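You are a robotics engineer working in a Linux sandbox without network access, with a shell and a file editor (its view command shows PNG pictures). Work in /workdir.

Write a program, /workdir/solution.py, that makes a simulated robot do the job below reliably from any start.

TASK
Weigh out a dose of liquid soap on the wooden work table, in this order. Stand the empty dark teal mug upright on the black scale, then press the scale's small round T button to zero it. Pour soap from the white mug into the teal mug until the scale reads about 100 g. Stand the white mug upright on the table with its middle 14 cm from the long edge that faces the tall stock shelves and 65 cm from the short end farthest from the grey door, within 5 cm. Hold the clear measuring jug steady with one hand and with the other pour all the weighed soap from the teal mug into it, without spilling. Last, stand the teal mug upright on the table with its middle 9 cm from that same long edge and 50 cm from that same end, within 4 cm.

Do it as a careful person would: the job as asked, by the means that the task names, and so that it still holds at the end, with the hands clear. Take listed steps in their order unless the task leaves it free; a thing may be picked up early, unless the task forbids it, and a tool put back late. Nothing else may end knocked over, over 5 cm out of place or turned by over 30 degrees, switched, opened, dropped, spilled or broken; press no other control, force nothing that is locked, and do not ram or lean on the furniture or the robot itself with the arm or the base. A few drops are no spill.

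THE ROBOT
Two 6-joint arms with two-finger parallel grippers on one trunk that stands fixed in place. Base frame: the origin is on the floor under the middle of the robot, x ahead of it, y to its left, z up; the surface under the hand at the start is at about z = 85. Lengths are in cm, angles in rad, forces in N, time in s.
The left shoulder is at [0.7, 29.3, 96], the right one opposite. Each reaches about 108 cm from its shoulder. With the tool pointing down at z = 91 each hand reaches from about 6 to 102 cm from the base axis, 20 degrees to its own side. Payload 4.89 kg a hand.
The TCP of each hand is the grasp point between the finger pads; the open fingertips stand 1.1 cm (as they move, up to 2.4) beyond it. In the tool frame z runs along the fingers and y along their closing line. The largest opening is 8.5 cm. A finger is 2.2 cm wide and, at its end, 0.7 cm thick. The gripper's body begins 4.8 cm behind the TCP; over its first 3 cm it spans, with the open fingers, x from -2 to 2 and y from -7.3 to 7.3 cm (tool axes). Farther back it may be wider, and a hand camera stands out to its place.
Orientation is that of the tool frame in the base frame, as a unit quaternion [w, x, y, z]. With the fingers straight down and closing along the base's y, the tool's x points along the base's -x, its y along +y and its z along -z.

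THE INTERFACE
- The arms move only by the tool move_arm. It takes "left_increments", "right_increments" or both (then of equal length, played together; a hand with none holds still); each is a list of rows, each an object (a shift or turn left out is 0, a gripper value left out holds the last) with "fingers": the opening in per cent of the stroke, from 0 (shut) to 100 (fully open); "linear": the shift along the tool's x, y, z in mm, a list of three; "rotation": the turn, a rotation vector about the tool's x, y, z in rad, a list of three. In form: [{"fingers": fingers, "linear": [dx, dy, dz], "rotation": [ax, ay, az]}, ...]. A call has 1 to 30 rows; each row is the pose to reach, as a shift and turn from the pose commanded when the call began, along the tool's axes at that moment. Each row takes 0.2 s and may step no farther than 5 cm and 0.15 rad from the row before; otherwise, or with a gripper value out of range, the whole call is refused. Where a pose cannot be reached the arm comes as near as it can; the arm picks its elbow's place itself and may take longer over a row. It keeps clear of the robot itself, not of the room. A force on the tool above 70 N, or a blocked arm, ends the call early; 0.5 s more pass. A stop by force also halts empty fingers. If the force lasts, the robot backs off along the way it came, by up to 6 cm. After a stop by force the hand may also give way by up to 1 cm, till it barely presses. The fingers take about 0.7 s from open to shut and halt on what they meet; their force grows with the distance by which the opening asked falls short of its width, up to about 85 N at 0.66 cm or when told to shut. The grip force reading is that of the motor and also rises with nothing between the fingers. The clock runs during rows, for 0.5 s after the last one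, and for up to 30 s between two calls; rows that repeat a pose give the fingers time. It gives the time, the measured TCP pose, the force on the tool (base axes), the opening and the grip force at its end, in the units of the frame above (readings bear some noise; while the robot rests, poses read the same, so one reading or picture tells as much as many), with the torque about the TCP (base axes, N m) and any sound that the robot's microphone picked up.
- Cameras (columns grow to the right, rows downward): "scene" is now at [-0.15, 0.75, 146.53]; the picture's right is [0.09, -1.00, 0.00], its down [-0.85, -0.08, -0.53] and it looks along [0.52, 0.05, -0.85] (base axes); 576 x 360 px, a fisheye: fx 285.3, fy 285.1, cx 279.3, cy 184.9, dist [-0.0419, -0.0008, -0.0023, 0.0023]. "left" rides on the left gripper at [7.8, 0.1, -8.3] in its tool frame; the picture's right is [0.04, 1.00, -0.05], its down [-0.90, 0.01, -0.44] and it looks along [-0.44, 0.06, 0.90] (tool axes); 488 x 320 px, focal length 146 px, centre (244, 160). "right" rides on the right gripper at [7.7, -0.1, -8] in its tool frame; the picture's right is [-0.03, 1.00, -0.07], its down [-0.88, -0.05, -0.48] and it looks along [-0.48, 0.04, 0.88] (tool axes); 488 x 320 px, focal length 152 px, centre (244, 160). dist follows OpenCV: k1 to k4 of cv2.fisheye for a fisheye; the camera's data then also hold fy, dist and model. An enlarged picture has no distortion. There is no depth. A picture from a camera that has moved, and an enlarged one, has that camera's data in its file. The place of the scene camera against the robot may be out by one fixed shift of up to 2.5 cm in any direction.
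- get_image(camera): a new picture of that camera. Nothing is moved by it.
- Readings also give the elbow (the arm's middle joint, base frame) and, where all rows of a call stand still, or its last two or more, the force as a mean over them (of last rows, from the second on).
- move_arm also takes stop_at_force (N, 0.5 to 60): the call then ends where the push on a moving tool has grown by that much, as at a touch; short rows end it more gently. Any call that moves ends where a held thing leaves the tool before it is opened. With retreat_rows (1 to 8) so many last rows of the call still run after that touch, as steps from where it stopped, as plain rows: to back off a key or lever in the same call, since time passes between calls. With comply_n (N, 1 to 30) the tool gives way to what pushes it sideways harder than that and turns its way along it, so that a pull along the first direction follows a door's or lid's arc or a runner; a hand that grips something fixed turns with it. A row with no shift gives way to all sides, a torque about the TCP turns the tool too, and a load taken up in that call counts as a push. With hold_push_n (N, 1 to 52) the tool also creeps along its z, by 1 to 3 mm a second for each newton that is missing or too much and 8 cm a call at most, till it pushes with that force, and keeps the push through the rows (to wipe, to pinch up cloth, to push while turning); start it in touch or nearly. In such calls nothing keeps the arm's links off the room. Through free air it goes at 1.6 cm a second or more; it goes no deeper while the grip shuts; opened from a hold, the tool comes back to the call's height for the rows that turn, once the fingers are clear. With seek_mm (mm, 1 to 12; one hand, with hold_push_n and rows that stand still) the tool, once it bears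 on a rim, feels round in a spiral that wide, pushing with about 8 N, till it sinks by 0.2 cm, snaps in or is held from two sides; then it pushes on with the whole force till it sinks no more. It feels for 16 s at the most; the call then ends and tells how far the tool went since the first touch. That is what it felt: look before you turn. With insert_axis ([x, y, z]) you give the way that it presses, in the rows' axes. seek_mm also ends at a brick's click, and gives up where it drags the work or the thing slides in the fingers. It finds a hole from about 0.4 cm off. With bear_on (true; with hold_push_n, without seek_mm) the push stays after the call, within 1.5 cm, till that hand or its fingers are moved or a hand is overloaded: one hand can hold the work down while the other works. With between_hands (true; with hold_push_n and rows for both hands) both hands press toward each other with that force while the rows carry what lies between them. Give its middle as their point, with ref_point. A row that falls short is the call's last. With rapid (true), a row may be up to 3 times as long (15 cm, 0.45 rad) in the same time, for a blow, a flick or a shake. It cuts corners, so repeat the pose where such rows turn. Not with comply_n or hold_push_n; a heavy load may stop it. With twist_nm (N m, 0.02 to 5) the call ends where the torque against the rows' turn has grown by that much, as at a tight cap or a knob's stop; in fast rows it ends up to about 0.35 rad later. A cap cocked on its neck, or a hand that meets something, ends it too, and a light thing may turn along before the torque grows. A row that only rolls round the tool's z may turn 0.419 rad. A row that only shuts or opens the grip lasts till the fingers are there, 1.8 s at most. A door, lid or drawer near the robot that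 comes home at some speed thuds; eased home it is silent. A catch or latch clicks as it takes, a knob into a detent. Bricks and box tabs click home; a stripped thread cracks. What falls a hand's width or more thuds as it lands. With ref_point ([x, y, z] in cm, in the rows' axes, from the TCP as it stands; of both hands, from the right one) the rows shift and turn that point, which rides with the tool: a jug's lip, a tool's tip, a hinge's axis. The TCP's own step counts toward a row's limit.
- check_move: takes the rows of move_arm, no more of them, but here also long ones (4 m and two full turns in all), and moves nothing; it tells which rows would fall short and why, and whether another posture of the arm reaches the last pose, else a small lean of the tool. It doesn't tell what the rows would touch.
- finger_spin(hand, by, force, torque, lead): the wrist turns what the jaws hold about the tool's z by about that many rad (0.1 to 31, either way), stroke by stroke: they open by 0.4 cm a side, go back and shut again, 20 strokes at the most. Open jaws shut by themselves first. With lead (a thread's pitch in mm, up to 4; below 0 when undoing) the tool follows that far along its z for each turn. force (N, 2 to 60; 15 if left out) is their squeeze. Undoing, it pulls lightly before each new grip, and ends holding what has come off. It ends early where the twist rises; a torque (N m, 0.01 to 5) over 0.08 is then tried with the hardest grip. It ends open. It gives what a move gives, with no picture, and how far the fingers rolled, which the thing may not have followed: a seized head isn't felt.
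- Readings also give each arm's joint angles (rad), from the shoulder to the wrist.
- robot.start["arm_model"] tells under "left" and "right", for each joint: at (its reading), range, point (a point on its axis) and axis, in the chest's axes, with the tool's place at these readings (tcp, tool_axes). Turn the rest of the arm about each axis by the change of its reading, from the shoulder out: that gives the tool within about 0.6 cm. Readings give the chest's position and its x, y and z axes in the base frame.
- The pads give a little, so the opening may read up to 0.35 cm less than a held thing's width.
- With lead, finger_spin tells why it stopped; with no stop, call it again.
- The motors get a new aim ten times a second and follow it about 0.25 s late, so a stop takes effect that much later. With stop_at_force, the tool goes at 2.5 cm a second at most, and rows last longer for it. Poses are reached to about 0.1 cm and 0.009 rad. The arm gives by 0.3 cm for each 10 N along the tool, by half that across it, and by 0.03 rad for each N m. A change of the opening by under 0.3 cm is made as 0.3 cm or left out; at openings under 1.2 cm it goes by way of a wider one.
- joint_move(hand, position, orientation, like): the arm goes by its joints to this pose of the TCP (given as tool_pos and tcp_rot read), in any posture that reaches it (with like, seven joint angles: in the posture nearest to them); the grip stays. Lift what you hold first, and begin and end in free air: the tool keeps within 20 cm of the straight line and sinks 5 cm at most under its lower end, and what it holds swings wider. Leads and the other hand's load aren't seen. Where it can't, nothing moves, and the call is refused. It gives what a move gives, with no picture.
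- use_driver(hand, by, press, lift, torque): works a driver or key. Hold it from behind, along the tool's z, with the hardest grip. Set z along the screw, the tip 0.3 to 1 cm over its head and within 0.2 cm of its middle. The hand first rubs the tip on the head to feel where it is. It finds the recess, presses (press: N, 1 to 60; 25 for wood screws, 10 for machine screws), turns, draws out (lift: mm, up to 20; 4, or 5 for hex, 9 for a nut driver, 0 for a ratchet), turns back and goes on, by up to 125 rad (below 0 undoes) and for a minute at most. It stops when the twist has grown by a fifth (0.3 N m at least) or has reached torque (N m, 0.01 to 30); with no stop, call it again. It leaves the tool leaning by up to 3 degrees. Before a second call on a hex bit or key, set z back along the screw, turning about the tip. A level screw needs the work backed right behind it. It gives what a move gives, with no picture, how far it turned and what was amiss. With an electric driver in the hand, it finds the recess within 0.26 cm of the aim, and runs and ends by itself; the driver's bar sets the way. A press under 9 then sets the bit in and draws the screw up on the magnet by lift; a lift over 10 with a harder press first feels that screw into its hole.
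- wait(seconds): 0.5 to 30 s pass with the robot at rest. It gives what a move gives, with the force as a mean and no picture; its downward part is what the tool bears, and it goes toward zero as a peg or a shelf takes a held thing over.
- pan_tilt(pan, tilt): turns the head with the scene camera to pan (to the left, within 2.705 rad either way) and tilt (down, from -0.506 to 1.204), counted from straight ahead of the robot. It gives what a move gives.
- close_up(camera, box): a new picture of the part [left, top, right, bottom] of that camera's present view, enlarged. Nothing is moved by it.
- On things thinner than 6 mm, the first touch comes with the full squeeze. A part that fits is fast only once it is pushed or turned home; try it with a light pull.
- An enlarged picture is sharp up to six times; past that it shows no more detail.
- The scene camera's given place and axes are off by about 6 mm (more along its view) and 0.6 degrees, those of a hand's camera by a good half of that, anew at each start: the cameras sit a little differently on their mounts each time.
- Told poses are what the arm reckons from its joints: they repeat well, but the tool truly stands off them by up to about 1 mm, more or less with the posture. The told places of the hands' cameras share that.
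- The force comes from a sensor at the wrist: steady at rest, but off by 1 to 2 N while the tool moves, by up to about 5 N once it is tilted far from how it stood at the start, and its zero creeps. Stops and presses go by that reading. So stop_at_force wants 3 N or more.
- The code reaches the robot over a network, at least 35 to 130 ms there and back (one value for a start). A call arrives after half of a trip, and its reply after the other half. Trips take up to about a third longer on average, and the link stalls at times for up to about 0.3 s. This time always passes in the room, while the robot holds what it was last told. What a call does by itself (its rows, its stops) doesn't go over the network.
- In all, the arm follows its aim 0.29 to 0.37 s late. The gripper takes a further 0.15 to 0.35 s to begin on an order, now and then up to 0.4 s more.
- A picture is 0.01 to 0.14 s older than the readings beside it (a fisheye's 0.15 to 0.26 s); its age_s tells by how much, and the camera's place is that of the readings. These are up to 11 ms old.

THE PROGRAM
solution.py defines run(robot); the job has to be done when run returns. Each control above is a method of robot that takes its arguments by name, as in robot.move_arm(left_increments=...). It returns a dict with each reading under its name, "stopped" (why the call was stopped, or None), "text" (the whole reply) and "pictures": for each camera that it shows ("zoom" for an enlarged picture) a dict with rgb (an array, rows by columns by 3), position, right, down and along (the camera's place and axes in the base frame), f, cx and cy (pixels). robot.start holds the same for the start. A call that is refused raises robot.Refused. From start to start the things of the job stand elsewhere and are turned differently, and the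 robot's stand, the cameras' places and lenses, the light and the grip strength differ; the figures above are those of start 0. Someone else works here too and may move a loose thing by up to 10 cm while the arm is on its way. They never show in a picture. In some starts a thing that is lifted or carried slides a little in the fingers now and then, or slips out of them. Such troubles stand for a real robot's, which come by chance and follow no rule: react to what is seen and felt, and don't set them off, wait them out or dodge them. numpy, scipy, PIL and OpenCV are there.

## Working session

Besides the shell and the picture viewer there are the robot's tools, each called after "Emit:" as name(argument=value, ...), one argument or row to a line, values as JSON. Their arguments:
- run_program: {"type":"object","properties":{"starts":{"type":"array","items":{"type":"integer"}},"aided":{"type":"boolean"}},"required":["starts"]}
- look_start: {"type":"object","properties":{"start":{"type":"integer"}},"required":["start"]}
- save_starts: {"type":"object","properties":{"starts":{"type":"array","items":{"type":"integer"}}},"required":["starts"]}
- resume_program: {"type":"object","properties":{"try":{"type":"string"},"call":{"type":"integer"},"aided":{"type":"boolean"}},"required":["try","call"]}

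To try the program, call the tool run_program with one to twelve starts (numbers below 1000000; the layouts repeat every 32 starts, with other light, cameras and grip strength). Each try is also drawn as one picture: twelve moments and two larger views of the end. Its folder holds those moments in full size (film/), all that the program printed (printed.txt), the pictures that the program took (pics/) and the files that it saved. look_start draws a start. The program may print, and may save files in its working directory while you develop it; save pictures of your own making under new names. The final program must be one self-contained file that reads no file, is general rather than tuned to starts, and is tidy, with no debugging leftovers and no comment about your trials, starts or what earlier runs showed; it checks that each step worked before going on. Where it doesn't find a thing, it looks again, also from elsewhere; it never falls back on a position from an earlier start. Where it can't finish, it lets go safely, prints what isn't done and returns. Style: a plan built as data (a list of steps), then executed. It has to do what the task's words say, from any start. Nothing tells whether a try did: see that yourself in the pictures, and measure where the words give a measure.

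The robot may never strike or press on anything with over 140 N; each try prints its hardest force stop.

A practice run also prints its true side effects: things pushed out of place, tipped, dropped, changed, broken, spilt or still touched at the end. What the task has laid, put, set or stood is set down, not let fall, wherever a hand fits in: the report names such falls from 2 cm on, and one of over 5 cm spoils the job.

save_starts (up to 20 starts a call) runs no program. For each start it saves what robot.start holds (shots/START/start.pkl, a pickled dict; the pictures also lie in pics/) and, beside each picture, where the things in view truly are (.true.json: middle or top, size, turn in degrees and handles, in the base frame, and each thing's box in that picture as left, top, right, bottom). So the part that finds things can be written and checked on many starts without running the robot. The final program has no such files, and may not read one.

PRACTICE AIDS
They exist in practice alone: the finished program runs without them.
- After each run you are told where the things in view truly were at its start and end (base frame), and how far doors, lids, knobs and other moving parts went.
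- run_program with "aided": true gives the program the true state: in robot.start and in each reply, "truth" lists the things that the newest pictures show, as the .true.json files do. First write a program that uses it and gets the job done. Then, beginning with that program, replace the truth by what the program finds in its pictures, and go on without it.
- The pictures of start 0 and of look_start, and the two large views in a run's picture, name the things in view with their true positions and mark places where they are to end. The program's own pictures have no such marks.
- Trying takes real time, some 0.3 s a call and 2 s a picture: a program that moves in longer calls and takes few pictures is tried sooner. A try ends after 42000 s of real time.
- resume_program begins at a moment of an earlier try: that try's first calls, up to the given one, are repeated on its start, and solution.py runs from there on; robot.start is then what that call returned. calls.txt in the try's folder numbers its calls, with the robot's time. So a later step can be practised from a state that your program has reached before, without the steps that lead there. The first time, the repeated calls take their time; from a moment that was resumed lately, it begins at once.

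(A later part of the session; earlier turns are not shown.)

```bash
cd /workdir; cat runs/022_start163/printed.txt | head -30; grep -n -i "level" runs/022_start163/log.txt | head; python dev/t_moved.py 022 | tail -30
```

```text
Trouble while trying to hold the jug and pour the soap into it: the measuring jug seems to have been moved.
Trouble while trying to hold the jug and pour the soap into it: soap is left in the teal mug.
The job is done.
110:180  364.3 p92    level 4.3
140:235  526.3 p112   level 0.5
022_start104 []
022_start160 []
022_start161 []
022_start162 ['p48 t117 worn soap end [114.7   0.1  85.9] -> [115.4  -7.1  85.9]']
022_start163 []
022_start164 []
022_start165 []
022_start166 ['p67 t173 mug now [65.3  9.1 92. ] (6.2)  bring take close_in inspect_mug']
022_start167 []
022_start169 []
022_start170 []
022_start171 []
```

```bash
cd /workdir; wc -l dev/parts/*.py; cat dev/parts/80_job.py
```

```text
   42 dev/parts/00_head.py
  103 dev/parts/10_geometry.py
  121 dev/parts/20_view.py
  365 dev/parts/30_find.py
   22 dev/parts/34_font.py
   38 dev/parts/35_read.py
  163 dev/parts/40_arm.py
   96 dev/parts/50_body.py
  135 dev/parts/60_bench.py
  135 dev/parts/70_choose.py
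  405 dev/parts/80_job.py
   65 dev/parts/90_plan.py
 1690 total
# ---------------------------------------------------------------- the job

@dataclass
class Load:
    """A mug in a hand: the tool's pose in the mug's frame, and where the mug stood."""
    name: str
    hand: str
    grip: np.ndarray
    home: np.ndarray


class Pour:
    """The tipping of a held mug over a target. As a context it rights the mug at the end, whatever happens."""

    def __init__(self, bench, load, target, angles):
        self.body, self.load, self.tilt, self.full = bench.body, load, 0.0, FULL_TILT[target]
        self.aim = (bench.where(target), MOUTH[target], *angles)

    def path(self, tilts):
        return pour_path(*self.aim, self.load.grip, np.asarray(tilts))

    def tip(self, tilt, rate):
        tilts = np.linspace(self.tilt, tilt, 2 + int(abs(tilt - self.tilt) / (2 * DEG)))
        path = self.path(tilts)
        try:
            self.body.go(self.load.hand, path, (1.5, rate))
        finally:
            self.tilt = tilts[length(rotvec(np.linalg.inv(path) @ self.body.aims[self.load.hand])).argmin()]

    def nod(self, tilt, rows):
        """Go to a tilt for so many rows and back within one call, which cuts the stream off."""
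        halfway, self.tilt = tilt - NOD_DEPTH / 2, tilt - NOD_DEPTH
        if not self.body.play(self.load.hand, self.path([halfway] + [tilt] * rows + [halfway] + [self.tilt] * 3)):
            raise Trouble("the pouring hand was stopped")

    def __enter__(self):
        if not self.body.can_play(self.load.hand, self.path(np.linspace(0, self.full, 20))):
            raise Trouble("the arm cannot tip the mug all the way from here")
        return self

    def __exit__(self, *_):
        if self.tilt > WET_TILT:
            self.tip(WET_TILT, 5 * DEG)
            self.body.wait(2)
        self.tip(0.0, 4 * DEG)
        self.body.go(self.load.hand, shift(4 * UP) @ self.body.aims[self.load.hand], GENTLE)


class Job:
    def __init__(self, robot):
        self.body = Body(robot)
        self.bench = Bench(self.body)
        self.planner = Planner(self.bench)
        self.load = None
        self.engaged = set()
        self.last_look, self.doubted = None, {}
        self.begun, self.failed = [], []

    # Moving about

    def grip_of(self, hand):
        return self.load.grip if self.load and self.load.hand == hand else None

    def own_balls(self):
        left, right = (arm_balls(hand, self.body.tool(hand), self.grip_of(hand)) for hand in HANDS)
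        return np.concatenate(left + right)

    def travel(self, hand, end):
        """Go to a tool pose round all obstacles; tells whether there was a way."""
        grip, other = self.grip_of(hand), OTHER[hand]
        held = [self.load.name] if self.load else []
        space = self.planner.space(hand, held, self.body.tool(other), self.grip_of(other))
        path = space.route(self.body.aims[hand], end, grip)
        if path is not None:
            self.body.go(hand, path[1:], BRISK if grip is None else STEADY)
        return path is not None

    def rest(self, hand):
        if self.grip_of(hand) is None and not self.body.is_at(hand, REST[hand]) and not self.travel(hand, REST[hand]):
            raise Trouble(f"the {hand} hand has no clear way back")

    def begin(self, choices, action):
        """Go to the start of the best choice that can be reached, and give that choice."""
        choices = sorted(choices, key=lambda choice: choice.cost + sum(map(choice.resembles, self.failed)))
        for choice in choices[:3] + choices[3:40:5]:
            self.rest(OTHER[choice.hand])
            self.begun.append(choice)
            if self.travel(choice.hand, choice.start):
                return choice
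        raise NoWay(f"there is no clear way to {action}")

    def attempt(self, step):
        """Carry out a step. If it fails, the choices made on the way count as worse from then on."""
        self.begun = []
        try:
            step.action(self, *step.arguments)
        except Trouble:
            self.failed += self.begun
            raise

    def reach_in(self, hand, tool):
        self.engaged.add(hand)
        self.body.go(hand, tool, GENTLE, stop_at_force=8)

    def let_go(self, hand):
        """Open the fingers and draw them back."""
        self.body.set_fingers(hand, OPEN)
        self.engaged.discard(hand)
        self.body.go(hand, self.body.aims[hand] @ BACK, GENTLE)

    # Looking

    def tour(self):
        """For each hand, pictures with their tool poses from a lookout and from its resting pose."""
        lookouts, shots = next(self.bench.lookouts), {hand: [] for hand in HANDS}
        for hand in HANDS:
            self.rest(hand)
        for hand in HANDS:
            if self.travel(hand, lookouts[hand]):
                shots[hand].append((self.body.look(hand).picture, self.body.tool(hand)))
            self.rest(hand)
            shots[hand].append((self.body.look(hand).picture, self.body.tool(hand)))
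        return shots

    def views(self, shots):
        return [View(picture, tool[:3, :3] @ self.body.corrections[hand])
                for hand in HANDS for picture, tool in shots[hand]]

    def look_round(self):
        """With both hands empty, make sure where everything is now."""
        for hand in HANDS:
            self.rest(hand)
        if self.last_look == self.body.readings["time_s"]:
            return
        self.bench.note_bystanders(self.bench.overview(), [self.body.look(hand) for hand in HANDS])
        missing = [name for name in LABEL if not self.bench.glance(name)]
        views = self.views(self.tour()) if missing else []
        for name in missing:
            if not (self.bench.locate(name, views) or self.bench.locate(name, views, False)):
                raise Trouble(f"the {LABEL[name]} is not to be seen standing on the table")
        self.last_look = self.body.readings["time_s"]

    def require_unmoved(self, name, hands):
        """Look once more just before using a thing. A place that a clear view has borne out is not doubted again."""
        spot = self.bench.where(name)
        if name in self.doubted and apart(self.doubted[name], spot) < 0.5:
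            return
        if not self.bench.still_there(name, hands, self.own_balls()):
            self.doubted[name] = spot
            raise Trouble(f"the {LABEL[name]} seems to have been moved")

    # Handling mugs

    def has_mug(self, hand):
        return 5.7 < self.body.opening(hand) < 7.7

    def check_grip(self, upright=True):
        """See how the mug sits in the fingers now; gives the view."""
        load = self.load
        if not self.has_mug(load.hand):
            raise Trouble(f"the {LABEL[load.name]} has left the fingers")
        tool, view = self.body.tool(load.hand), self.body.look(load.hand)
        expected = tool @ np.linalg.inv(load.grip)
        mug, quality = fit_held(view, expected, upright)
        if quality > 0.3 and (upright or length(origin(mug) - origin(expected)) > 0.4):
            load.grip = np.linalg.inv(mug) @ tool
        return view

    def require_firm_grip(self, upright=True):
        self.check_grip(upright)
        ahead, _, up = origin(self.load.grip)
        if up > -1.3 or abs(ahead) > 2.2:
            raise Trouble(f"the {LABEL[self.load.name]} has slid too far in the fingers")

    def close_in(self, name, choice):
        """Bring the open fingers round a mug, looking on the way; gives its pose, or None if it has moved."""
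        hand, (yaw, grip) = choice.hand, choice.detail
        for back, leeway in ((4.5, 1.5), (0.7, 0.8)):
            expected = self.bench.where(name)
            self.bench.inspect_mug(name, hand)
            if apart(expected, self.bench.where(name)) > leeway:
                return None
            mug = shift(self.bench.where(name)) @ turn("z", yaw)
            self.reach_in(hand, [shift(origin(mug) - expected) @ self.body.aims[hand], mug @ grip @ shift(-back * UP)])
        seen, quality = fit_held(self.body.look(hand), mug, False)
        if quality < 0.3 or length(origin(seen) - origin(mug)) > 1.5:
            return None
        self.body.go(hand, seen @ grip, CREEP)
        return seen

    def take(self, name, uses):
        """Pick a mug up with the hand and the grip that suit its uses."""
        for _ in range(4):
            choices = self.planner.picks(name, uses, PITCHES) or self.planner.picks(name, uses, MORE_PITCHES)
            choice = self.begin(choices, f"grip the {LABEL[name]}")
            mug = self.close_in(name, choice)
            if mug is not None:
                break
            if choice.hand in self.engaged:
                self.let_go(choice.hand)
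        else:
            raise Trouble(f"the fingers do not get round the {LABEL[name]}")
        hand = choice.hand
        self.body.set_fingers(hand, ON_MUG)
        if not self.has_mug(hand):
            raise Trouble(f"the fingers missed the {LABEL[name]}")
        self.engaged.discard(hand)
        self.load = Load(name, hand, np.linalg.inv(mug) @ self.body.tool(hand), self.bench.where(name))
        self.body.go(hand, HOVER @ self.body.aims[hand], GENTLE)
        self.require_firm_grip()

    def set_down(self, rim):
        """Lower the held mug from above a place till it stands, let go, and see where it is."""
        self.check_grip()
        name, hand, grip = self.load.name, self.load.hand, self.load.grip
        tool = shift(rim) @ turn("z", yaw_of(self.body.aims[hand] @ np.linalg.inv(grip))) @ grip
        self.body.go(hand, [shift(4 * UP) @ tool, shift(2 * UP) @ tool], GENTLE)
        if not self.body.touch(hand, shift(-2.5 * UP) @ tool, 4):
            raise Trouble(f"the {LABEL[name]} met nothing to stand on")
        self.load = None
        self.bench.poses[name] = shift(rim)
        self.let_go(hand)
        self.bench.inspect_mug(name, hand)

    def put_aside(self, elsewhere=False):
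        """Stand the held mug back where it was, or beside the scale, but not yet at its last place."""
        load, spot = self.load, LAST_SPOT[self.load.name]
        rims = place(self.bench.table, grid(np.arange(46, 64, 4), [-7, -12, -17, -22], [MUG_HEIGHT]))
        rims = rims[apart(rims, self.rim_at(spot)) > spot.within + 2]
        back = self.planner.landings(load.name, load.home[None], [4 * elsewhere], load.hand, load.grip)
        remoteness = 0.05 * apart(rims, self.bench.where("scale"))
        aside = self.planner.landings(load.name, rims, remoteness, load.hand, load.grip)
        self.set_down(self.begin(back[:8] + aside, f"put the {LABEL[load.name]} down").detail)

    def bring(self, name, action, *uses):
        """Begin the first of its uses with a mug. To change the grip or the hand, it is put down on the way."""
        for _ in range(3):
            if not self.load:
                self.look_round()
                self.take(name, uses)
            try:
                return self.begin(uses[0](self.load.hand, self.load.grip), action)
            except NoWay:
                self.put_aside(elsewhere=True)
        raise Trouble(f"neither hand has a way to {action}")

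    def rim_at(self, spot):
        """Where the rim of a mug is that stands at a Spot."""
        if spot.from_end is None:
            return place(self.bench.poses["scale"], PAN) + MUG_HEIGHT * UP
        return place(self.bench.table, [spot.from_end, -spot.from_edge, MUG_HEIGHT])

    def landing_at(self, name, spot):
        """The use of a mug that stands it at a spot, or as little beside it as need be."""
        offsets = np.concatenate([[0 * UP]] + [ring(share * spot.within, 0, 8)[:, 0] for share in (0.25, 0.5)])
        return lambda hand, grip: self.planner.landings(name, self.rim_at(spot) + offsets,
                                                        1.5 * length(offsets) / spot.within, hand, grip)

    def dose(self, pour, grams):
        """Tip further step by step. Soap leaves the lip in surges, so the last grams come by ever shorter nods."""
        tilt = WET_TILT
        pour.tip(tilt, 3 * DEG)
        lacking = grams - self.bench.weight()
        while lacking > DOSE_SHORT and tilt < FULL_TILT["teal"]:
            self.require_firm_grip(False)
            tilt += np.clip(lacking / 14, 0.8, 3.5) * DEG
            if lacking > SURGE:
                pour.tip(tilt, 2 * DEG)
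            else:
                pour.nod(tilt, max(lacking // 3, 1))
            self.body.wait(1.5)
            before, lacking = lacking, grams - self.bench.weight()
            if lacking > before + 10:
                raise Trouble("the scale's reading has dropped")

    # Handling the jug

    def hold_jug(self, holds):
        """Take the jug by its handle in the best of these ways, and give that choice."""
        hold = self.begin(holds, "take the jug's handle")
        for back in (4, 0):
            self.require_unmoved("jug", [hold.hand])
            self.reach_in(hold.hand, self.bench.poses["jug"] @ hold.detail @ shift(-back * UP))
        self.body.set_fingers(hold.hand, ON_HANDLE)
        self.require_hold(hold.hand)
        return hold

    def require_hold(self, hand):
        if not 1.7 < self.body.opening(hand) < 3.2:
            raise Trouble("the fingers are not on the jug's handle")

    # The steps. Each can be begun again after make_safe.

    def make_safe(self):
        """Stand a held mug down, let go of everything and bring both hands to rest."""
        if self.load and not self.has_mug(self.load.hand):
            self.engaged.add(self.load.hand)
            self.load = None
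        for hand in sorted(self.engaged):
            self.let_go(hand)
        if self.load:
            self.check_grip()
            self.put_aside()
        for hand in HANDS:
            self.rest(hand)
            if self.body.opening(hand) < 8.3:
                self.body.set_fingers(hand, OPEN)

    def survey(self):
        self.body.aim_head(0.0, 0.75)
        shots = self.tour()
        for hand in HANDS:
            correction, quality = camera_correction([(View(picture), tool) for picture, tool in shots[hand]])
            self.body.corrections[hand] = correction * (quality > 0.35)
        self.bench.survey(self.views(shots))

    def stand(self, name, spot):
        if not self.load:
            self.look_round()
            if apart(self.bench.where(name), self.rim_at(spot)) < 0.7 * spot.within:
                return
        for _ in range(3):
            choice = self.bring(name, f"stand the {LABEL[name]} there", self.landing_at(name, spot))
            goal = self.rim_at(spot)
            if spot.from_end is None:
                self.bench.glance("scale", [choice.hand])
            if apart(goal, self.rim_at(spot)) < 2:
                break
        self.set_down(choice.detail + self.rim_at(spot) - goal)
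        if apart(self.bench.where(name), self.rim_at(spot)) > 0.7 * spot.within:
            raise Trouble(f"the {LABEL[name]} stands beside its place")

    def zero_scale(self):
        self.stand("teal", ON_SCALE)
        for _ in range(3):
            expected = place(self.bench.poses["scale"], BUTTON)
            choice = self.begin(self.planner.presses(), "press the button")
            self.bench.glance("scale", [choice.hand])
            scale, quality = refine_scale(self.body.look(choice.hand), self.bench.poses["scale"])
            if quality > 0.25 and apart(place(scale, BUTTON), expected) < 1.5:
                break
        else:
            raise Trouble("the button is not where it should be")
        hand, tool = choice.hand, tool_pose(place(scale, BUTTON), *choice.detail) @ shift(-FINGERTIP)
        self.body.set_fingers(hand, SHUT)
        for force in PRESS_FORCES:
            self.body.go(hand, shift(1.2 * UP) @ tool, GENTLE)
            self.body.touch(hand, shift(-2 * UP) @ tool, force)
            if self.body.heard:
                break
        self.body.go(hand, OVER_BUTTON @ tool, GENTLE)
        self.make_safe()
        if self.bench.weight() != 0:
            raise Trouble("the scale does not read zero")

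    def weigh_out(self, grams):
        self.stand("teal", ON_SCALE)
        if self.bench.weight() < grams - DOSE_SHORT:
            choice = self.bring("white", "pour", self.planner.dosings, self.landing_at("white", LAST_SPOT["white"]))
            self.require_firm_grip()
            self.require_unmoved("teal", HANDS)
            with Pour(self.bench, self.load, "teal", choice.detail) as pour:
                self.dose(pour, grams)
        reading = self.bench.weight()
        if abs(reading - grams) > DOSE_WITHIN:
            raise Trouble(f"the scale reads {reading} g")

    def restore_jug(self):
        """If the jug has been moved, stand it back as it stood at first."""
        self.look_round()
        if self.bench.jug_is_home():
            return
        home = self.bench.jug_home
        way = JUG_HOVER @ blend(self.bench.poses["jug"], home, np.linspace(0, 1, 6))
        hold = self.hold_jug([choice for hand in HANDS for choice in self.planner.holds(hand, [*way, home])])
        try:
            self.body.go(hold.hand, way @ hold.detail, GENTLE)
        finally:
            self.body.touch(hold.hand, shift(-4 * UP) @ self.body.aims[hold.hand], 4)
        self.bench.poses["jug"] = home
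        self.let_go(hold.hand)
        self.look_round()
        if not self.bench.jug_is_home():
            raise Trouble("the jug does not stand where it stood")

    def empty_into_jug(self):
        with contextlib.suppress(NoWay):
            self.restore_jug()
        choice = self.bring("teal", "pour", self.planner.emptyings, self.landing_at("teal", LAST_SPOT["teal"]))
        angles, hold = choice.detail
        self.hold_jug([hold])
        self.require_firm_grip()
        with Pour(self.bench, self.load, "jug", angles) as pour:
            for tilt, rate, pause in ((50 * DEG, 3, 0.5), (75 * DEG, 1, 2), (95 * DEG, 1, 3), (pour.full, 2, 30)):
                self.require_hold(hold.hand)
                pour.tip(tilt, rate * DEG)
                self.body.wait(pause)
                self.check_grip(False)
        view = self.check_grip()
        level = soap_level(view, self.body.tool(choice.hand) @ np.linalg.inv(self.load.grip))
        self.let_go(hold.hand)
        if level > 2.5:
            raise Trouble("soap is left in the teal mug")
```

```bash
cd /workdir; cat dev/parts/30_find.py; sed -n 85,140p runs/022_start163/log.txt | cut -c1-170
```

```text
# ---------------------------------------------------------------- finding things

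def mean_match(views, outline, slack, signed=False):
    return np.mean([view.match(outline, slack, signed) for view in views], 0)


def mean_shown(views, spots, merits):
    """For each spot the mean merit in those views that show it; one view among several counts as half a proof."""
    shown = np.array([view.shows(spots) for view in views])
    return (shown * merits).sum(0) / np.maximum(shown.sum(0), min(len(views), 2))


def peaks(spots, merit, count):
    """The best spots, at least 3 cm from each other."""
    best = []
    for _ in range(count):
        best.append(spots[merit.argmax()])
        merit = np.where(apart(spots, best[-1]) < 3, -1, merit)
    return best


def finest(fits):
    """The best of some (result, quality) pairs."""
    return max(fits, key=lambda fit: fit[1])


def camera_correction(shots):
    """The error of a hand camera's told place (tool axes), from (view, tool pose) pairs of the open pads."""
    pad = chain([(-1.1, 4.38, -2.4), (-1.1, 4.38, 1.1), (1.1, 4.38, 1.1), (1.1, 4.38, -2.4)], 10)
    pads = np.concatenate([pad, pad[:, ::-1] * [1, -1, 1]])

    def score(errors, slack):
        return np.mean([view.match(place(tool, pads - errors[..., None, None, :]), slack, True)
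                        for view, tool in shots], 0)

    trials = grid(*[around(0, 1.35, 0.15)] * 3)
    return climb(score, trials[score(trials, 0.15).argmax()], [1, 1, 1], (0.12, 0.06))


def table_pose(x, y, z, yaw):
    """The table's frame: origin at its near corner on the shelves' side, x along the long edge."""
    return shift(vec(x, y, z)) @ turn("z", yaw)


# Blur makes the bright table top look a little wider than it is.
TABLE_SIDE = chain([(90, 0.5, -0.2), (1, 0.5, -0.2)], 60)


def find_table(views):
    """The table's frame and the quality of the fit, from views that look down on its near end."""
    side, end = TABLE_SIDE, chain([(0, -1, -0.2), (0, -55, -0.2)], 40)

    def wooden(edge, inward, poses):
        points = edge.mean(1)
        contrast = [np.clip(view.tone(place(poses, points + inward)) - view.tone(place(poses, points - inward)),
                            -0.6, 0.6)[..., 0].mean(-1) for view in views]
        return np.mean(contrast, 0) + mean_match(views, place(poses, edge), 1.0, True)

    trials = grid([30], around(15, 30, 1), [TABLE_TOP], around(0, 15, 1) * DEG)
    _, y, z, yaw = trials[wooden(side, [0, -2, 0], table_pose(*trials.T)).argmax()]
    trials = np.array([(30 + run, y + run * math.tan(yaw), z, yaw) for run in around(3, 17, 0.5)])
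    first = trials[wooden(end, [2, 0, 0], table_pose(*trials.T)).argmax()]
    both = np.concatenate([side, end])
    best, quality = climb(lambda p, slack: mean_match(views, place(table_pose(*p), both), slack, True),
                          first, [1, 1, 1, 0.02], (1.2, 0.6, 0.3))
    return table_pose(*best), quality


def rectangle(size, pieces, trim=0.0):
    """An anticlockwise outline about the origin, without the last trim cm of each side."""
    corners = np.array([(-1, -1, 0), (1, -1, 0), (1, 1, 0), (-1, 1, 0), (-1, -1, 0)]) * vec(*size, 0) / 2
    return np.concatenate([chain([a + np.sign(b - a) * trim, b - np.sign(b - a) * trim], pieces)
                           for a, b in zip(corners, corners[1:])])


DISPLAY_OUTLINE = rectangle(DISPLAY_SIZE, 7, 0.2) + DISPLAY


def scale_outline(scale, eye):
    """The display and those edges of the scale's top that hide their own shadow, in the scale's frame."""
    edges = rectangle(SCALE_SIZE, 14, 2.0)[:, ::-1]
    outward = np.cross(UP, edges[:, 1] - edges[:, 0])
    sight = place(np.linalg.inv(scale), eye) - edges[:, 0]
    facing = (outward * sight).sum(-1) / (length(outward) * length(sight))
    return np.concatenate([edges[facing < 0.1], DISPLAY_OUTLINE])


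def fit_scale(views, guess, reach):
    """The scale's frame near a guess, and the quality of the fit."""
    def pose(p):
        return guess @ shift(vec(p[..., 0], p[..., 1], 0)) @ turn("z", p[..., 2])

    def score(p, slack):
        return np.mean([view.match(place(pose(p), scale_outline(guess, view.eye)), slack, True) for view in views], 0)

    trials = grid(around(0, reach, 1), around(0, reach, 1), around(0, min(4 * reach, 40), 4) * DEG)
    fits = [climb(score, first, [1, 1, 0.1], (0.6, 0.3, 0.12)) for first in peaks(trials, score(trials, 0.7), 2)]
    best, quality = finest(fits + [climb(score, [0, 0, 0], [1, 1, 0.1], (0.3, 0.12))])
    return pose(best), quality


def table_spots(table, step, height, far=85):
    """Points at a height over the near part of the table."""
    return place(table, grid(np.arange(2, far, step), -np.arange(2, TABLE_WIDTH - 12, step), [height]))


def refine_scale(view, guess):
    """The frame of the scale close to a hand camera, its height included, and the quality of the fit."""
    def pose(p):
        return guess @ shift(p[..., :3]) @ turn("z", p[..., 3])

    def score(p, slack):
        return view.match(place(pose(p), scale_outline(guess, view.eye)), slack, True) - 0.02 * p[..., 2] ** 2

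    best, quality = climb(score, [0, 0, 0, 0], [1, 1, 1, 0.1], (0.5, 0.25, 0.1))
    return pose(best), quality


def find_scale(views, table):
    spots = table_spots(table, 1.5, SCALE_HEIGHT)
    patch = grid(around(0, 7, 2), around(0, 8, 2), [0])
    darkness = sum(view.tone(spots[:, None] + patch).max(-1).mean(-1) + 9 * ~view.shows(spots[:, None] + patch).all(-1)
                   for view in views)
    guess = table @ turn("z", math.pi)
    guess[:3, 3] = spots[darkness.argmin()]
    return fit_scale(views, guess, 7)


FLANK_PIECES = 26


def cup_outline(pose, eye, rims, foot, height):
    """Rim, flanks and the visible foot of a tapered cup whose rim lies at pose, seen from eye."""
    local = place(np.linalg.inv(pose), eye)
    distance, slope = length(local[..., :2]), (rims[0] - foot) / height
    half = np.arccos(np.clip((rims[0] + slope * local[..., 2]) / (distance + 1e-9), -1, 0.999))[..., None]
    toward = np.arctan2(local[..., 1], local[..., 0])[..., None]
    depths = np.linspace(0.5, height - 0.3, 11)
    parts = [segments(heading(toward + side * half) * (rims[0] - slope * depths)[:, None] - depths[:, None] * UP)
             for side in (-1, 1)]
    parts.append(segments(foot * heading(toward + half * np.linspace(-1, 1, 7)) - height * UP))
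    rings = np.concatenate([ring(radius, 0, 48 // len(rims)) for radius in rims])
    parts.append(np.broadcast_to(rings, pose.shape[:-2] + rings.shape))
    return place_each(pose, np.concatenate(parts, -3))


def mug_outline(pose, eye):
    return cup_outline(pose, eye, (MUG_RIM, MUG_BORE), MUG_FOOT, MUG_HEIGHT)


def mug_match(views, pose, slack):
    """How well a mug at each pose fits the views; seen from straight above only its rim counts."""
    merits = []
    for view in views:
        flanks, rim = np.split(mug_outline(pose, view.eye), [FLANK_PIECES], -3)
        sight = view.eye - origin(pose)
        share = np.clip((length(sight[..., :2]) - MUG_RIM) / length(sight) - 0.1, 0, 0.35)
        merits.append(share * view.match(flanks, slack) + (1 - share) * view.match(rim, slack))
    return mean_shown(views, origin(pose), merits)


def wood_hue(view, table):
    spots = table_spots(table, 2, 0)
    spots = spots[view.shows(spots)]
    hues = view.hue(spots)
    warm = (hues.min(-1) > 0.05) & (view.tone(spots)[:, 0] > 4.5)
    return np.median(hues[warm], 0) if warm.any() else np.array([0.25, 0.25])


def mug_colour(view, name, rims, wood):
    """The share of a mug, upright at these places, that has the named mug's colour."""
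    body = np.concatenate([ring(2.4, -depth, 8)[:, 0] for depth in (0, 2, 4, 6)])
    points = rims[..., None, :] + body
    red_green, green_blue = np.moveaxis(view.hue(points) - wood, -1, 0)
    if name == "teal":
        alike = (red_green < -0.4) & (green_blue > -0.45)
    else:
        alike = (red_green > -0.4) & (red_green < 0.08) & (green_blue > -0.45) & (green_blue < 0.05)
        alike &= view.tone(points)[..., 1] > 4.2
    return (alike & view.shows(points)).mean(-1)


def find_mug(views, name, table, spots):
    """The best of these places for an upright mug, refined, and the quality of the fit."""
    woods = [wood_hue(view, table) for view in views]

    def colour(rims):
        shares = [mug_colour(view, name, rims, wood) for view, wood in zip(views, woods)]
        return np.minimum(mean_shown(views, rims, shares) / 0.5, 1) ** 2

    spots = spots[colour(spots) >= 0.3 * colour(spots).max()]
    found = []
    for first in peaks(spots, mug_match(views, shift(spots), 0.35) * colour(spots), 4):
        flat, quality = climb(lambda p, slack: mug_match(views, shift(first + vec(*p, 0)), slack),
                              [0, 0], [1, 1], (0.3, 0.1))
        rim = first + vec(*flat, 0)
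        found.append((rim, quality * colour(rim)))
    return finest(found)


MUG_LIP = np.concatenate([ring(MUG_RIM, 0, 40), ring(MUG_BORE, 0, 40)])


def inner_ring(depth, eye):
    """The outline of a level inside a mug; pieces that the wall hides from eye have no length."""
    depth = np.clip(depth, 1.5, MUG_DEPTH)[..., None, None, None]
    outline = ring(1, 0) * (MUG_BORE - (MUG_RIM - MUG_FOOT) * depth / MUG_HEIGHT) - depth * UP
    starts = outline[..., :1, :]
    at_rim = starts + (eye - starts) * depth / (depth + eye[2])
    return np.where(length(at_rim)[..., None] < MUG_BORE - 0.3, outline, starts)


def fit_held(view, mug, upright):
    """The pose of a mug in the jaws, near the pose mug, and the quality of the fit.

    The jaws close along the pose's y. Only in an upright mug the floor or the soap's edge shows the lean.
    """
    eye = place(np.linalg.inv(mug), view.eye)

    def pose(p):
        return mug @ shift(p[..., :3]) @ turn("y", p[..., 3] * upright)

    def score(p, slack):
        level = view.match(place_each(pose(p), inner_ring(p[..., 4], eye)), slack)
        return view.match(place(pose(p), MUG_LIP), slack) + 0.5 * upright * level - 0.3 * p[..., 3] ** 2

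    trials = grid(around(0, 2.1, 0.3), around(0, 0.6, 0.3), around(-0.6, 2.4, 0.3), [0], [0])
    first = trials[view.match(place(pose(trials), MUG_LIP), 0.15).argmax()]
    trials = first + grid([0], [0], [0], around(0, 30, 1.5) * DEG, np.arange(1.5, MUG_DEPTH, 0.3))
    best, _ = climb(score, trials[score(trials, 0.12).argmax()], [1, 1, 1, 0.15, 3], (0.12, 0.05))
    return pose(best), view.match(place(pose(best), MUG_LIP), 0.05)


def soap_level(view, mug):
    """How high the soap stands in an upright mug in the jaws."""
    depths = np.arange(1.5, MUG_DEPTH, 0.1)
    distinct = view.match(place(mug, inner_ring(depths, place(np.linalg.inv(mug), view.eye))), 0.05)
    return MUG_DEPTH - depths[np.argmax(distinct > 0.7 * distinct.max())]


HANDLE_EDGE = [(6.2, 0, -1.0), (8.3, 0, -0.9), (9.2, 0, -2.0), (9.3, 0, -4.0), (9.1, 0, -7.0), (8.8, 0, -10.0)]


def jug_body(pose, eye):
    return cup_outline(pose, eye, (JUG_RIM,), JUG_FOOT, JUG_HEIGHT)


def jug_marks(pose, eye):
    """The outline of the rim with its spout and of the handle, which points along the pose's x."""
    angles = np.linspace(-math.pi, math.pi, 61)
    radii = JUG_RIM + (JUG_SPOUT - JUG_RIM) * np.exp(-(angles / 0.3) ** 2)
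    rim = segments(heading(angles + math.pi) * radii[:, None])
    spine = chain(HANDLE_EDGE, 3)
    along = spine[:, 1] - spine[:, 0]
    thin = np.cross(along / length(along)[:, None], [0, 1, 0]) * 0.6
    wide = np.array([0, 1.05, 0])
    normal = np.cross(along, place(np.linalg.inv(pose), eye)[..., None, :] - spine.mean(1))
    a, b = (normal * thin).sum(-1, keepdims=True), (normal * wide).sum(-1, keepdims=True)
    bulge = ((a * thin + b * wide) / (np.hypot(a, b) + 1e-9))[..., None, :]
    rim = np.broadcast_to(rim, pose.shape[:-2] + rim.shape)
    return place_each(pose, np.concatenate([rim, spine + bulge, spine - bulge], -3))


def spot_jug(views, spots):
    """The likeliest two of these places for the jug's rim."""
    return peaks(spots, np.mean([view.match(jug_body(shift(spots), view.eye), 0.45) for view in views], 0), 2)


def fit_jug(views, rim):
    """The jug's frame (at its rim, x toward the handle) near a place, and the quality of the fit."""
    def pose(p):
        return shift(rim + vec(p[..., 0], p[..., 1], 0)) @ turn("z", p[..., 2])

    def score(p, slack):
        marks = [view.match(jug_marks(pose(p), view.eye), slack) for view in views]
        flanks = [view.match(jug_body(pose(p), view.eye)[..., :FLANK_PIECES, :, :], slack) for view in views]
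        return (np.mean(marks, 0) + 0.4 * np.mean(flanks, 0)) / 1.4

    best = np.zeros(3)
    for reach, step, slack in ((1.2, 0.4, 0.25), (0.6, 0.2, 0.12)):
        trials = grid(around(best[0], reach, step), around(best[1], reach, step), np.arange(-180, 180, 10 * step) * DEG)
        best = trials[score(trials, slack).argmax()]
    best, quality = climb(score, best, [1, 1, 0.15], (0.12,))
    return pose(best), quality


def head_correction(view, table, scale, rims):
    """The error of the scene camera's told place, from things that the hand cameras have located."""
    edges = np.concatenate([place(scale, scale_outline(scale, view.eye)), place(table, TABLE_SIDE[::2] * [1, 0.4, 1])])

    def score(errors, slack):
        moved = errors[..., None, None, :]
        return (2 * view.match(edges - moved, slack, True)
                + sum(view.match(mug_outline(shift(rim), view.eye) - moved, slack) for rim in rims)
                - 0.002 * (errors ** 2).sum(-1))

    trials = grid(around(0, 5, 0.5), around(0, 5, 0.5), around(0, 3, 1.5))
    return climb(score, trials[score(trials, 0.5).argmax()], [1, 1, 2], (0.5, 0.25, 0.15))


def posts(pose, rows):
    """Upright cylinders (x, y, radius, bottom, top) given in the frame of a pose, in the base frame."""
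    rows = np.array(rows, float)
    rows[:, :2] = place(pose, rows[:, :3] * [1, 1, 0])[:, :2]
    rows[:, 3:] += pose[2, 3]
    return rows


SOFTENER_BULK = [(0, -5.3, 3.2, 0, 24), (0, -5.3, 5.2, 22, 33),
                 (0, 1, 2.2, 19, 23), (0, 4.2, 2.8, 19, 24), (0, 6, 2, 16, 22)]
PRESS_BULK = [(0, -2, 7, 0, 5), (0, -12.5, 5, 0, 28)]


def find_softener(view, table):
    """The bulk of the tall water softener, found by its white base plate and the rim of its funnel."""
    spots = place(table, grid(np.arange(10, 85, 1.5), -np.arange(25, TABLE_WIDTH - 4, 1.5), [1]))
    whiteness = view.tone(spots[:, None] + grid(around(0, 6, 2), around(0, 6, 2), [0])).min(-1).mean(-1)
    guess = shift(spots[whiteness.argmax()]) @ turn("z", yaw_of(table))

    def pose(p):
        return guess @ shift(vec(p[..., 0], p[..., 1], 0)) @ turn("z", p[..., 2])

    def score(p, slack):
        return (view.match(place(pose(p), rectangle((14, 22), 8, 1)), slack)
                + 0.5 * view.match(place(pose(p), ring(4.8, 32.5, 16) + [0, -5.3, 0]), 0.8))

    trials = grid(around(0, 7, 1), around(0, 7, 1), np.arange(-180, 180, 5) * DEG)
    firsts = peaks(trials, score(trials, 0.7), 3)
    best, quality = finest([climb(score, first, [1, 1, 0.1], (0.6, 0.3)) for first in firsts])
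    return posts(pose(best), SOFTENER_BULK), quality


def find_press(view, table):
    """The bulk of the soap press with its raised lever, found by its dark red base."""
    spots = place(table, grid(np.arange(10, 95, 1.5), -np.arange(25, TABLE_WIDTH - 4, 1.5), [1.5]))
    patch = spots[:, None] + grid(around(0, 7, 2), around(0, 11, 2), [0]) @ table[:3, :3].T
    red_green, green_blue = np.moveaxis(view.hue(patch) - wood_hue(view, table), -1, 0)
    merit = ((red_green > 0.12) & (red_green < 0.45) & (green_blue < -0.04)).mean(-1)
    return posts(shift(spots[merit.argmax()]) @ turn("z", yaw_of(table)), PRESS_BULK), merit.max()


def find_vivid(views, table, red_green, green_blue, girth, levels, radius, height):
    """The bulk of a small red or orange thing, found by ranges of its hue against the wood's."""
    spots = table_spots(table, 0.8, 0)
    body, air = (np.concatenate([ring(size, level, 8)[:, 0] for level in levels]) for size in (girth, girth + 3.5))
    points = spots[:, None] + np.array([body, air])[:, None]
    low, high = np.transpose([red_green, green_blue])
    shares = []
    for view in views:
        offset = view.hue(points) - wood_hue(view, table)
        shares.append((((offset > low) & (offset < high)).all(-1) & view.shows(points)).mean(-1))
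    inside, outside = np.moveaxis(shares, 1, 0)
    merit = np.mean(np.sqrt(np.maximum(inside - outside, 0)), 0) ** 2
    return posts(shift(spots[merit.argmax()]), [(0, 0, radius, 0, height)]), merit.max()


def find_bystanders(overview, views, table):
    """The bulk of the other things that the arms have to avoid, each with the quality of its fit."""
    views = [overview] + views
    return {"softener": find_softener(overview, table),
            "press": find_press(overview, table),
            "jar": find_vivid(views, table, (0.42, 2.5), (-0.5, 0.07), 2.2, [4.6], 3.2, 5.8),
            "bottle": find_vivid(views, table, (0.18, 2.5), (0.07, 1.5), 0.9, [1.5, 2.5, 3.5, 4.5], 2.4, 9.5)}


132  227.2 p74    held d [-0.01  0.03 -0.11] -4.42 q 0.67 err [-0.1  -0.11 -0.01  4.  ]
134  232.2 p74  STOP stopped in row 10 (left hand): touch {} [[0.0, -0.0, 1.0]]
135  234.1 p74    fingers left 100 8.47 0.1
137  237.1 p75    find teal 1 [62.2   0.01 95.5 ] q 0.67 err [-0.2  -0.29 -0.4   0.  ]
141  242.5 p78    others softener [ 76.9 -51.9] 0.63 press [ 98.9 -43.3] 0.54 jar [ 77.8 -16.1] 0.91 bottle [ 70.5 -23.2] 0.50
142  242.5 p79    find scale 1 [62.5   2.25 85.7 ] q 0.65 err [ 0.66 -0.05 -0.4   0.43]
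143  242.5 p80    find jug 1 [40.69  0.51 98.4 ] q 0.41 err [ 0.74 -0.18 -0.35 -0.12]
144  242.5 p81    find teal 1 [63.27  0.17 95.5 ] q 0.66 err [ 0.87 -0.13 -0.4   0.  ]
145  242.5 p82    find white 1 [93.45  1.2  93.7 ] q 0.54 err [ 0.35 -0.2  -0.4   0.  ]
146  255.2 p82  BEGIN grip the teal mug left [67.27  7.1  95.68] y-120 p25  cost 2.08 best 2.07
147  255.2 p83    find teal 1 [62.3  -0.12 95.5 ] q 0.64 err [-0.1  -0.42 -0.4   0.  ]
149  258.2 p84    find teal 1 [62.33 -0.01 95.5 ] q 0.65 err [-0.07 -0.31 -0.4   0.  ]
151  261.0 p85    held d [-0.25 -0.04  0.3 ] 0.0 q 0.72 err [ 0.02 -0.07 -0.1   0.  ]
153  264.9 p85    fingers left 60 6.99 80.8
155  267.2 p86    held d [0.07 0.07 0.06] 0.2 q 0.72 err [-0.02 -0.02 -0.    0.  ]
156  273.7 p86  BEGIN pour left [ 46.7   12.11 113.8 ] y-76 p25 [-120.   44.] cost 1.48 best 1.43
158  284.9 p86  BEGIN take the jug's handle right [ 54.1   -0.48 102.25] y176 p59  cost 0.48 best 0.48
161  292.3 p86    fingers right 18 2.2 48.7
162  292.3 p87    held d [0.03 0.02 0.04] 1.9 q 0.73 err [0.06 0.04 0.04 0.  ]
163  292.3 p87    check True every row is in reach
166  299.2 p88    held d [-0.07 -0.02  0.12] -0.0 q 0.67 err [-0.05  0.01  0.08 49.  ]
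169  308.4 p89    held d [-0.07  0.02  0.12] 0.0 q 0.66 err [-0.06 -0.09  0.11 73.  ]
172  317.6 p90    held d [-0.05  0.03  0.12] -0.0 q 0.67 err [-0.1  -0.08  0.07 93.  ]
175  351.3 p91    held d [-0.06  0.04  0.08] 0.0 q 0.66 err [ -0.03  -0.12  -0.01 111.  ]
180  364.3 p92    held d [-0.21 -0.    0.04] -1.24 q 0.73 err [0.08 0.03 0.05 3.  ]
180  364.3 p92    level 4.3
181  366.5 p92    fingers right 100 8.51 0.1
182  369.5 p92  PRINT Trouble while trying to hold the jug and pour the soap into it: soap is left in the teal mug.
183  369.5 p93    held d [ 0.01 -0.   -0.04] -2.1 q 0.74 err [ 0.13 -0.06  0.    3.  ]
186  387.5 p93  BEGIN put the teal mug down left [62.83  0.57 97.25] y-135 p26  cost 0.05 best 0.05
187  387.5 p94    held d [-0.   -0.01 -0.04] -0.01 q 0.71 err [-0.07 -0.09 -0.02  1.  ]
189  392.3 p94  STOP stopped in row 10 (left hand): touch {} [[1.0, -0.0, 1.0]]
190  394.0 p94    fingers left 100 8.51 0.1
192  397.0 p95    find teal 1 [62.1  -0.23 95.5 ] q 0.65 err [-0.3  -0.43 -0.4   0.  ]
196  402.2 p98    others softener [ 76.8 -52. ] 0.63 press [ 98.9 -43.3] 0.54 jar [ 77.8 -16.1] 0.87 bottle [ 70.5 -23.2] 0.50
197  402.2 p99    find scale 1 [62.47  2.24 85.7 ] q 0.64 err [ 0.63 -0.05 -0.4   0.35]
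198  402.2 p100   find jug 1 [40.7   0.47 98.4 ] q 0.41 err [ 0.75 -0.25 -0.35 -0.01]
199  402.2 p101   find teal 1 [63.27 -0.   95.5 ] q 0.66 err [ 0.87 -0.2  -0.4   0.  ]
200  402.2 p102   find white 1 [93.44  1.2  93.7 ] q 0.54 err [ 0.34 -0.2  -0.4   0.  ]
201  415.4 p102 BEGIN grip the teal mug left [69.29  5.27 95.68] y-139 p25  cost 2.1 best 2.07
202  415.4 p103   find teal 1 [61.98 -0.27 95.5 ] q 0.64 err [-0.42 -0.47 -0.4   0.  ]
204  418.5 p104   find teal 1 [62.2  -0.06 95.5 ] q 0.65 err [-0.2  -0.26 -0.4   0.  ]
206  421.4 p105   held d [-0.25 -0.02  0.39] 0.0 q 0.71 err [-0.03 -0.08 -0.02  0.  ]
208  425.1 p105   fingers left 60 6.99 81.4
210  427.4 p106   held d [ 0.02  0.03 -0.01] -0.09 q 0.71 err [-0.05 -0.04  0.01  0.  ]
211  434.8 p106 BEGIN pour left [ 46.45  11.88 113.82] y-54 p25 [-120.   66.] cost 2.3 best 1.44
213  445.9 p106 BEGIN take the jug's handle right [ 54.1   -0.48 102.25] y176 p59  cost 0.48 best 0.48
216  454.2 p106   fingers right 18 2.2 48.2
217  454.2 p107   held d [-0.2  -0.02  0.01] 0.68 q 0.74 err [0.11 0.05 0.   1.  ]
218  454.2 p107   check True every row is in reach
221  461.1 p108   held d [0.03 0.03 0.1 ] 0.0 q 0.71 err [ 0.05 -0.07  0.14 49.  ]
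224  470.2 p109   held d [-0.03  0.05  0.09] 0.0 q 0.67 err [ 0.03 -0.11  0.04 74.  ]
227  479.5 p110   held d [0.03 0.05 0.05] 0.0 q 0.66 err [ 0.04 -0.04 -0.03 94.  ]
230  513.3 p111   held d [0.04 0.05 0.07] 0.0 q 0.66 err [  0.04  -0.12  -0.01 111.  ]
235  526.3 p112   held d [-0.   -0.   -0.01] -0.01 q 0.75 err [ 0.08  0.03 -0.02  1.  ]
235  526.3 p112   level 0.5
```

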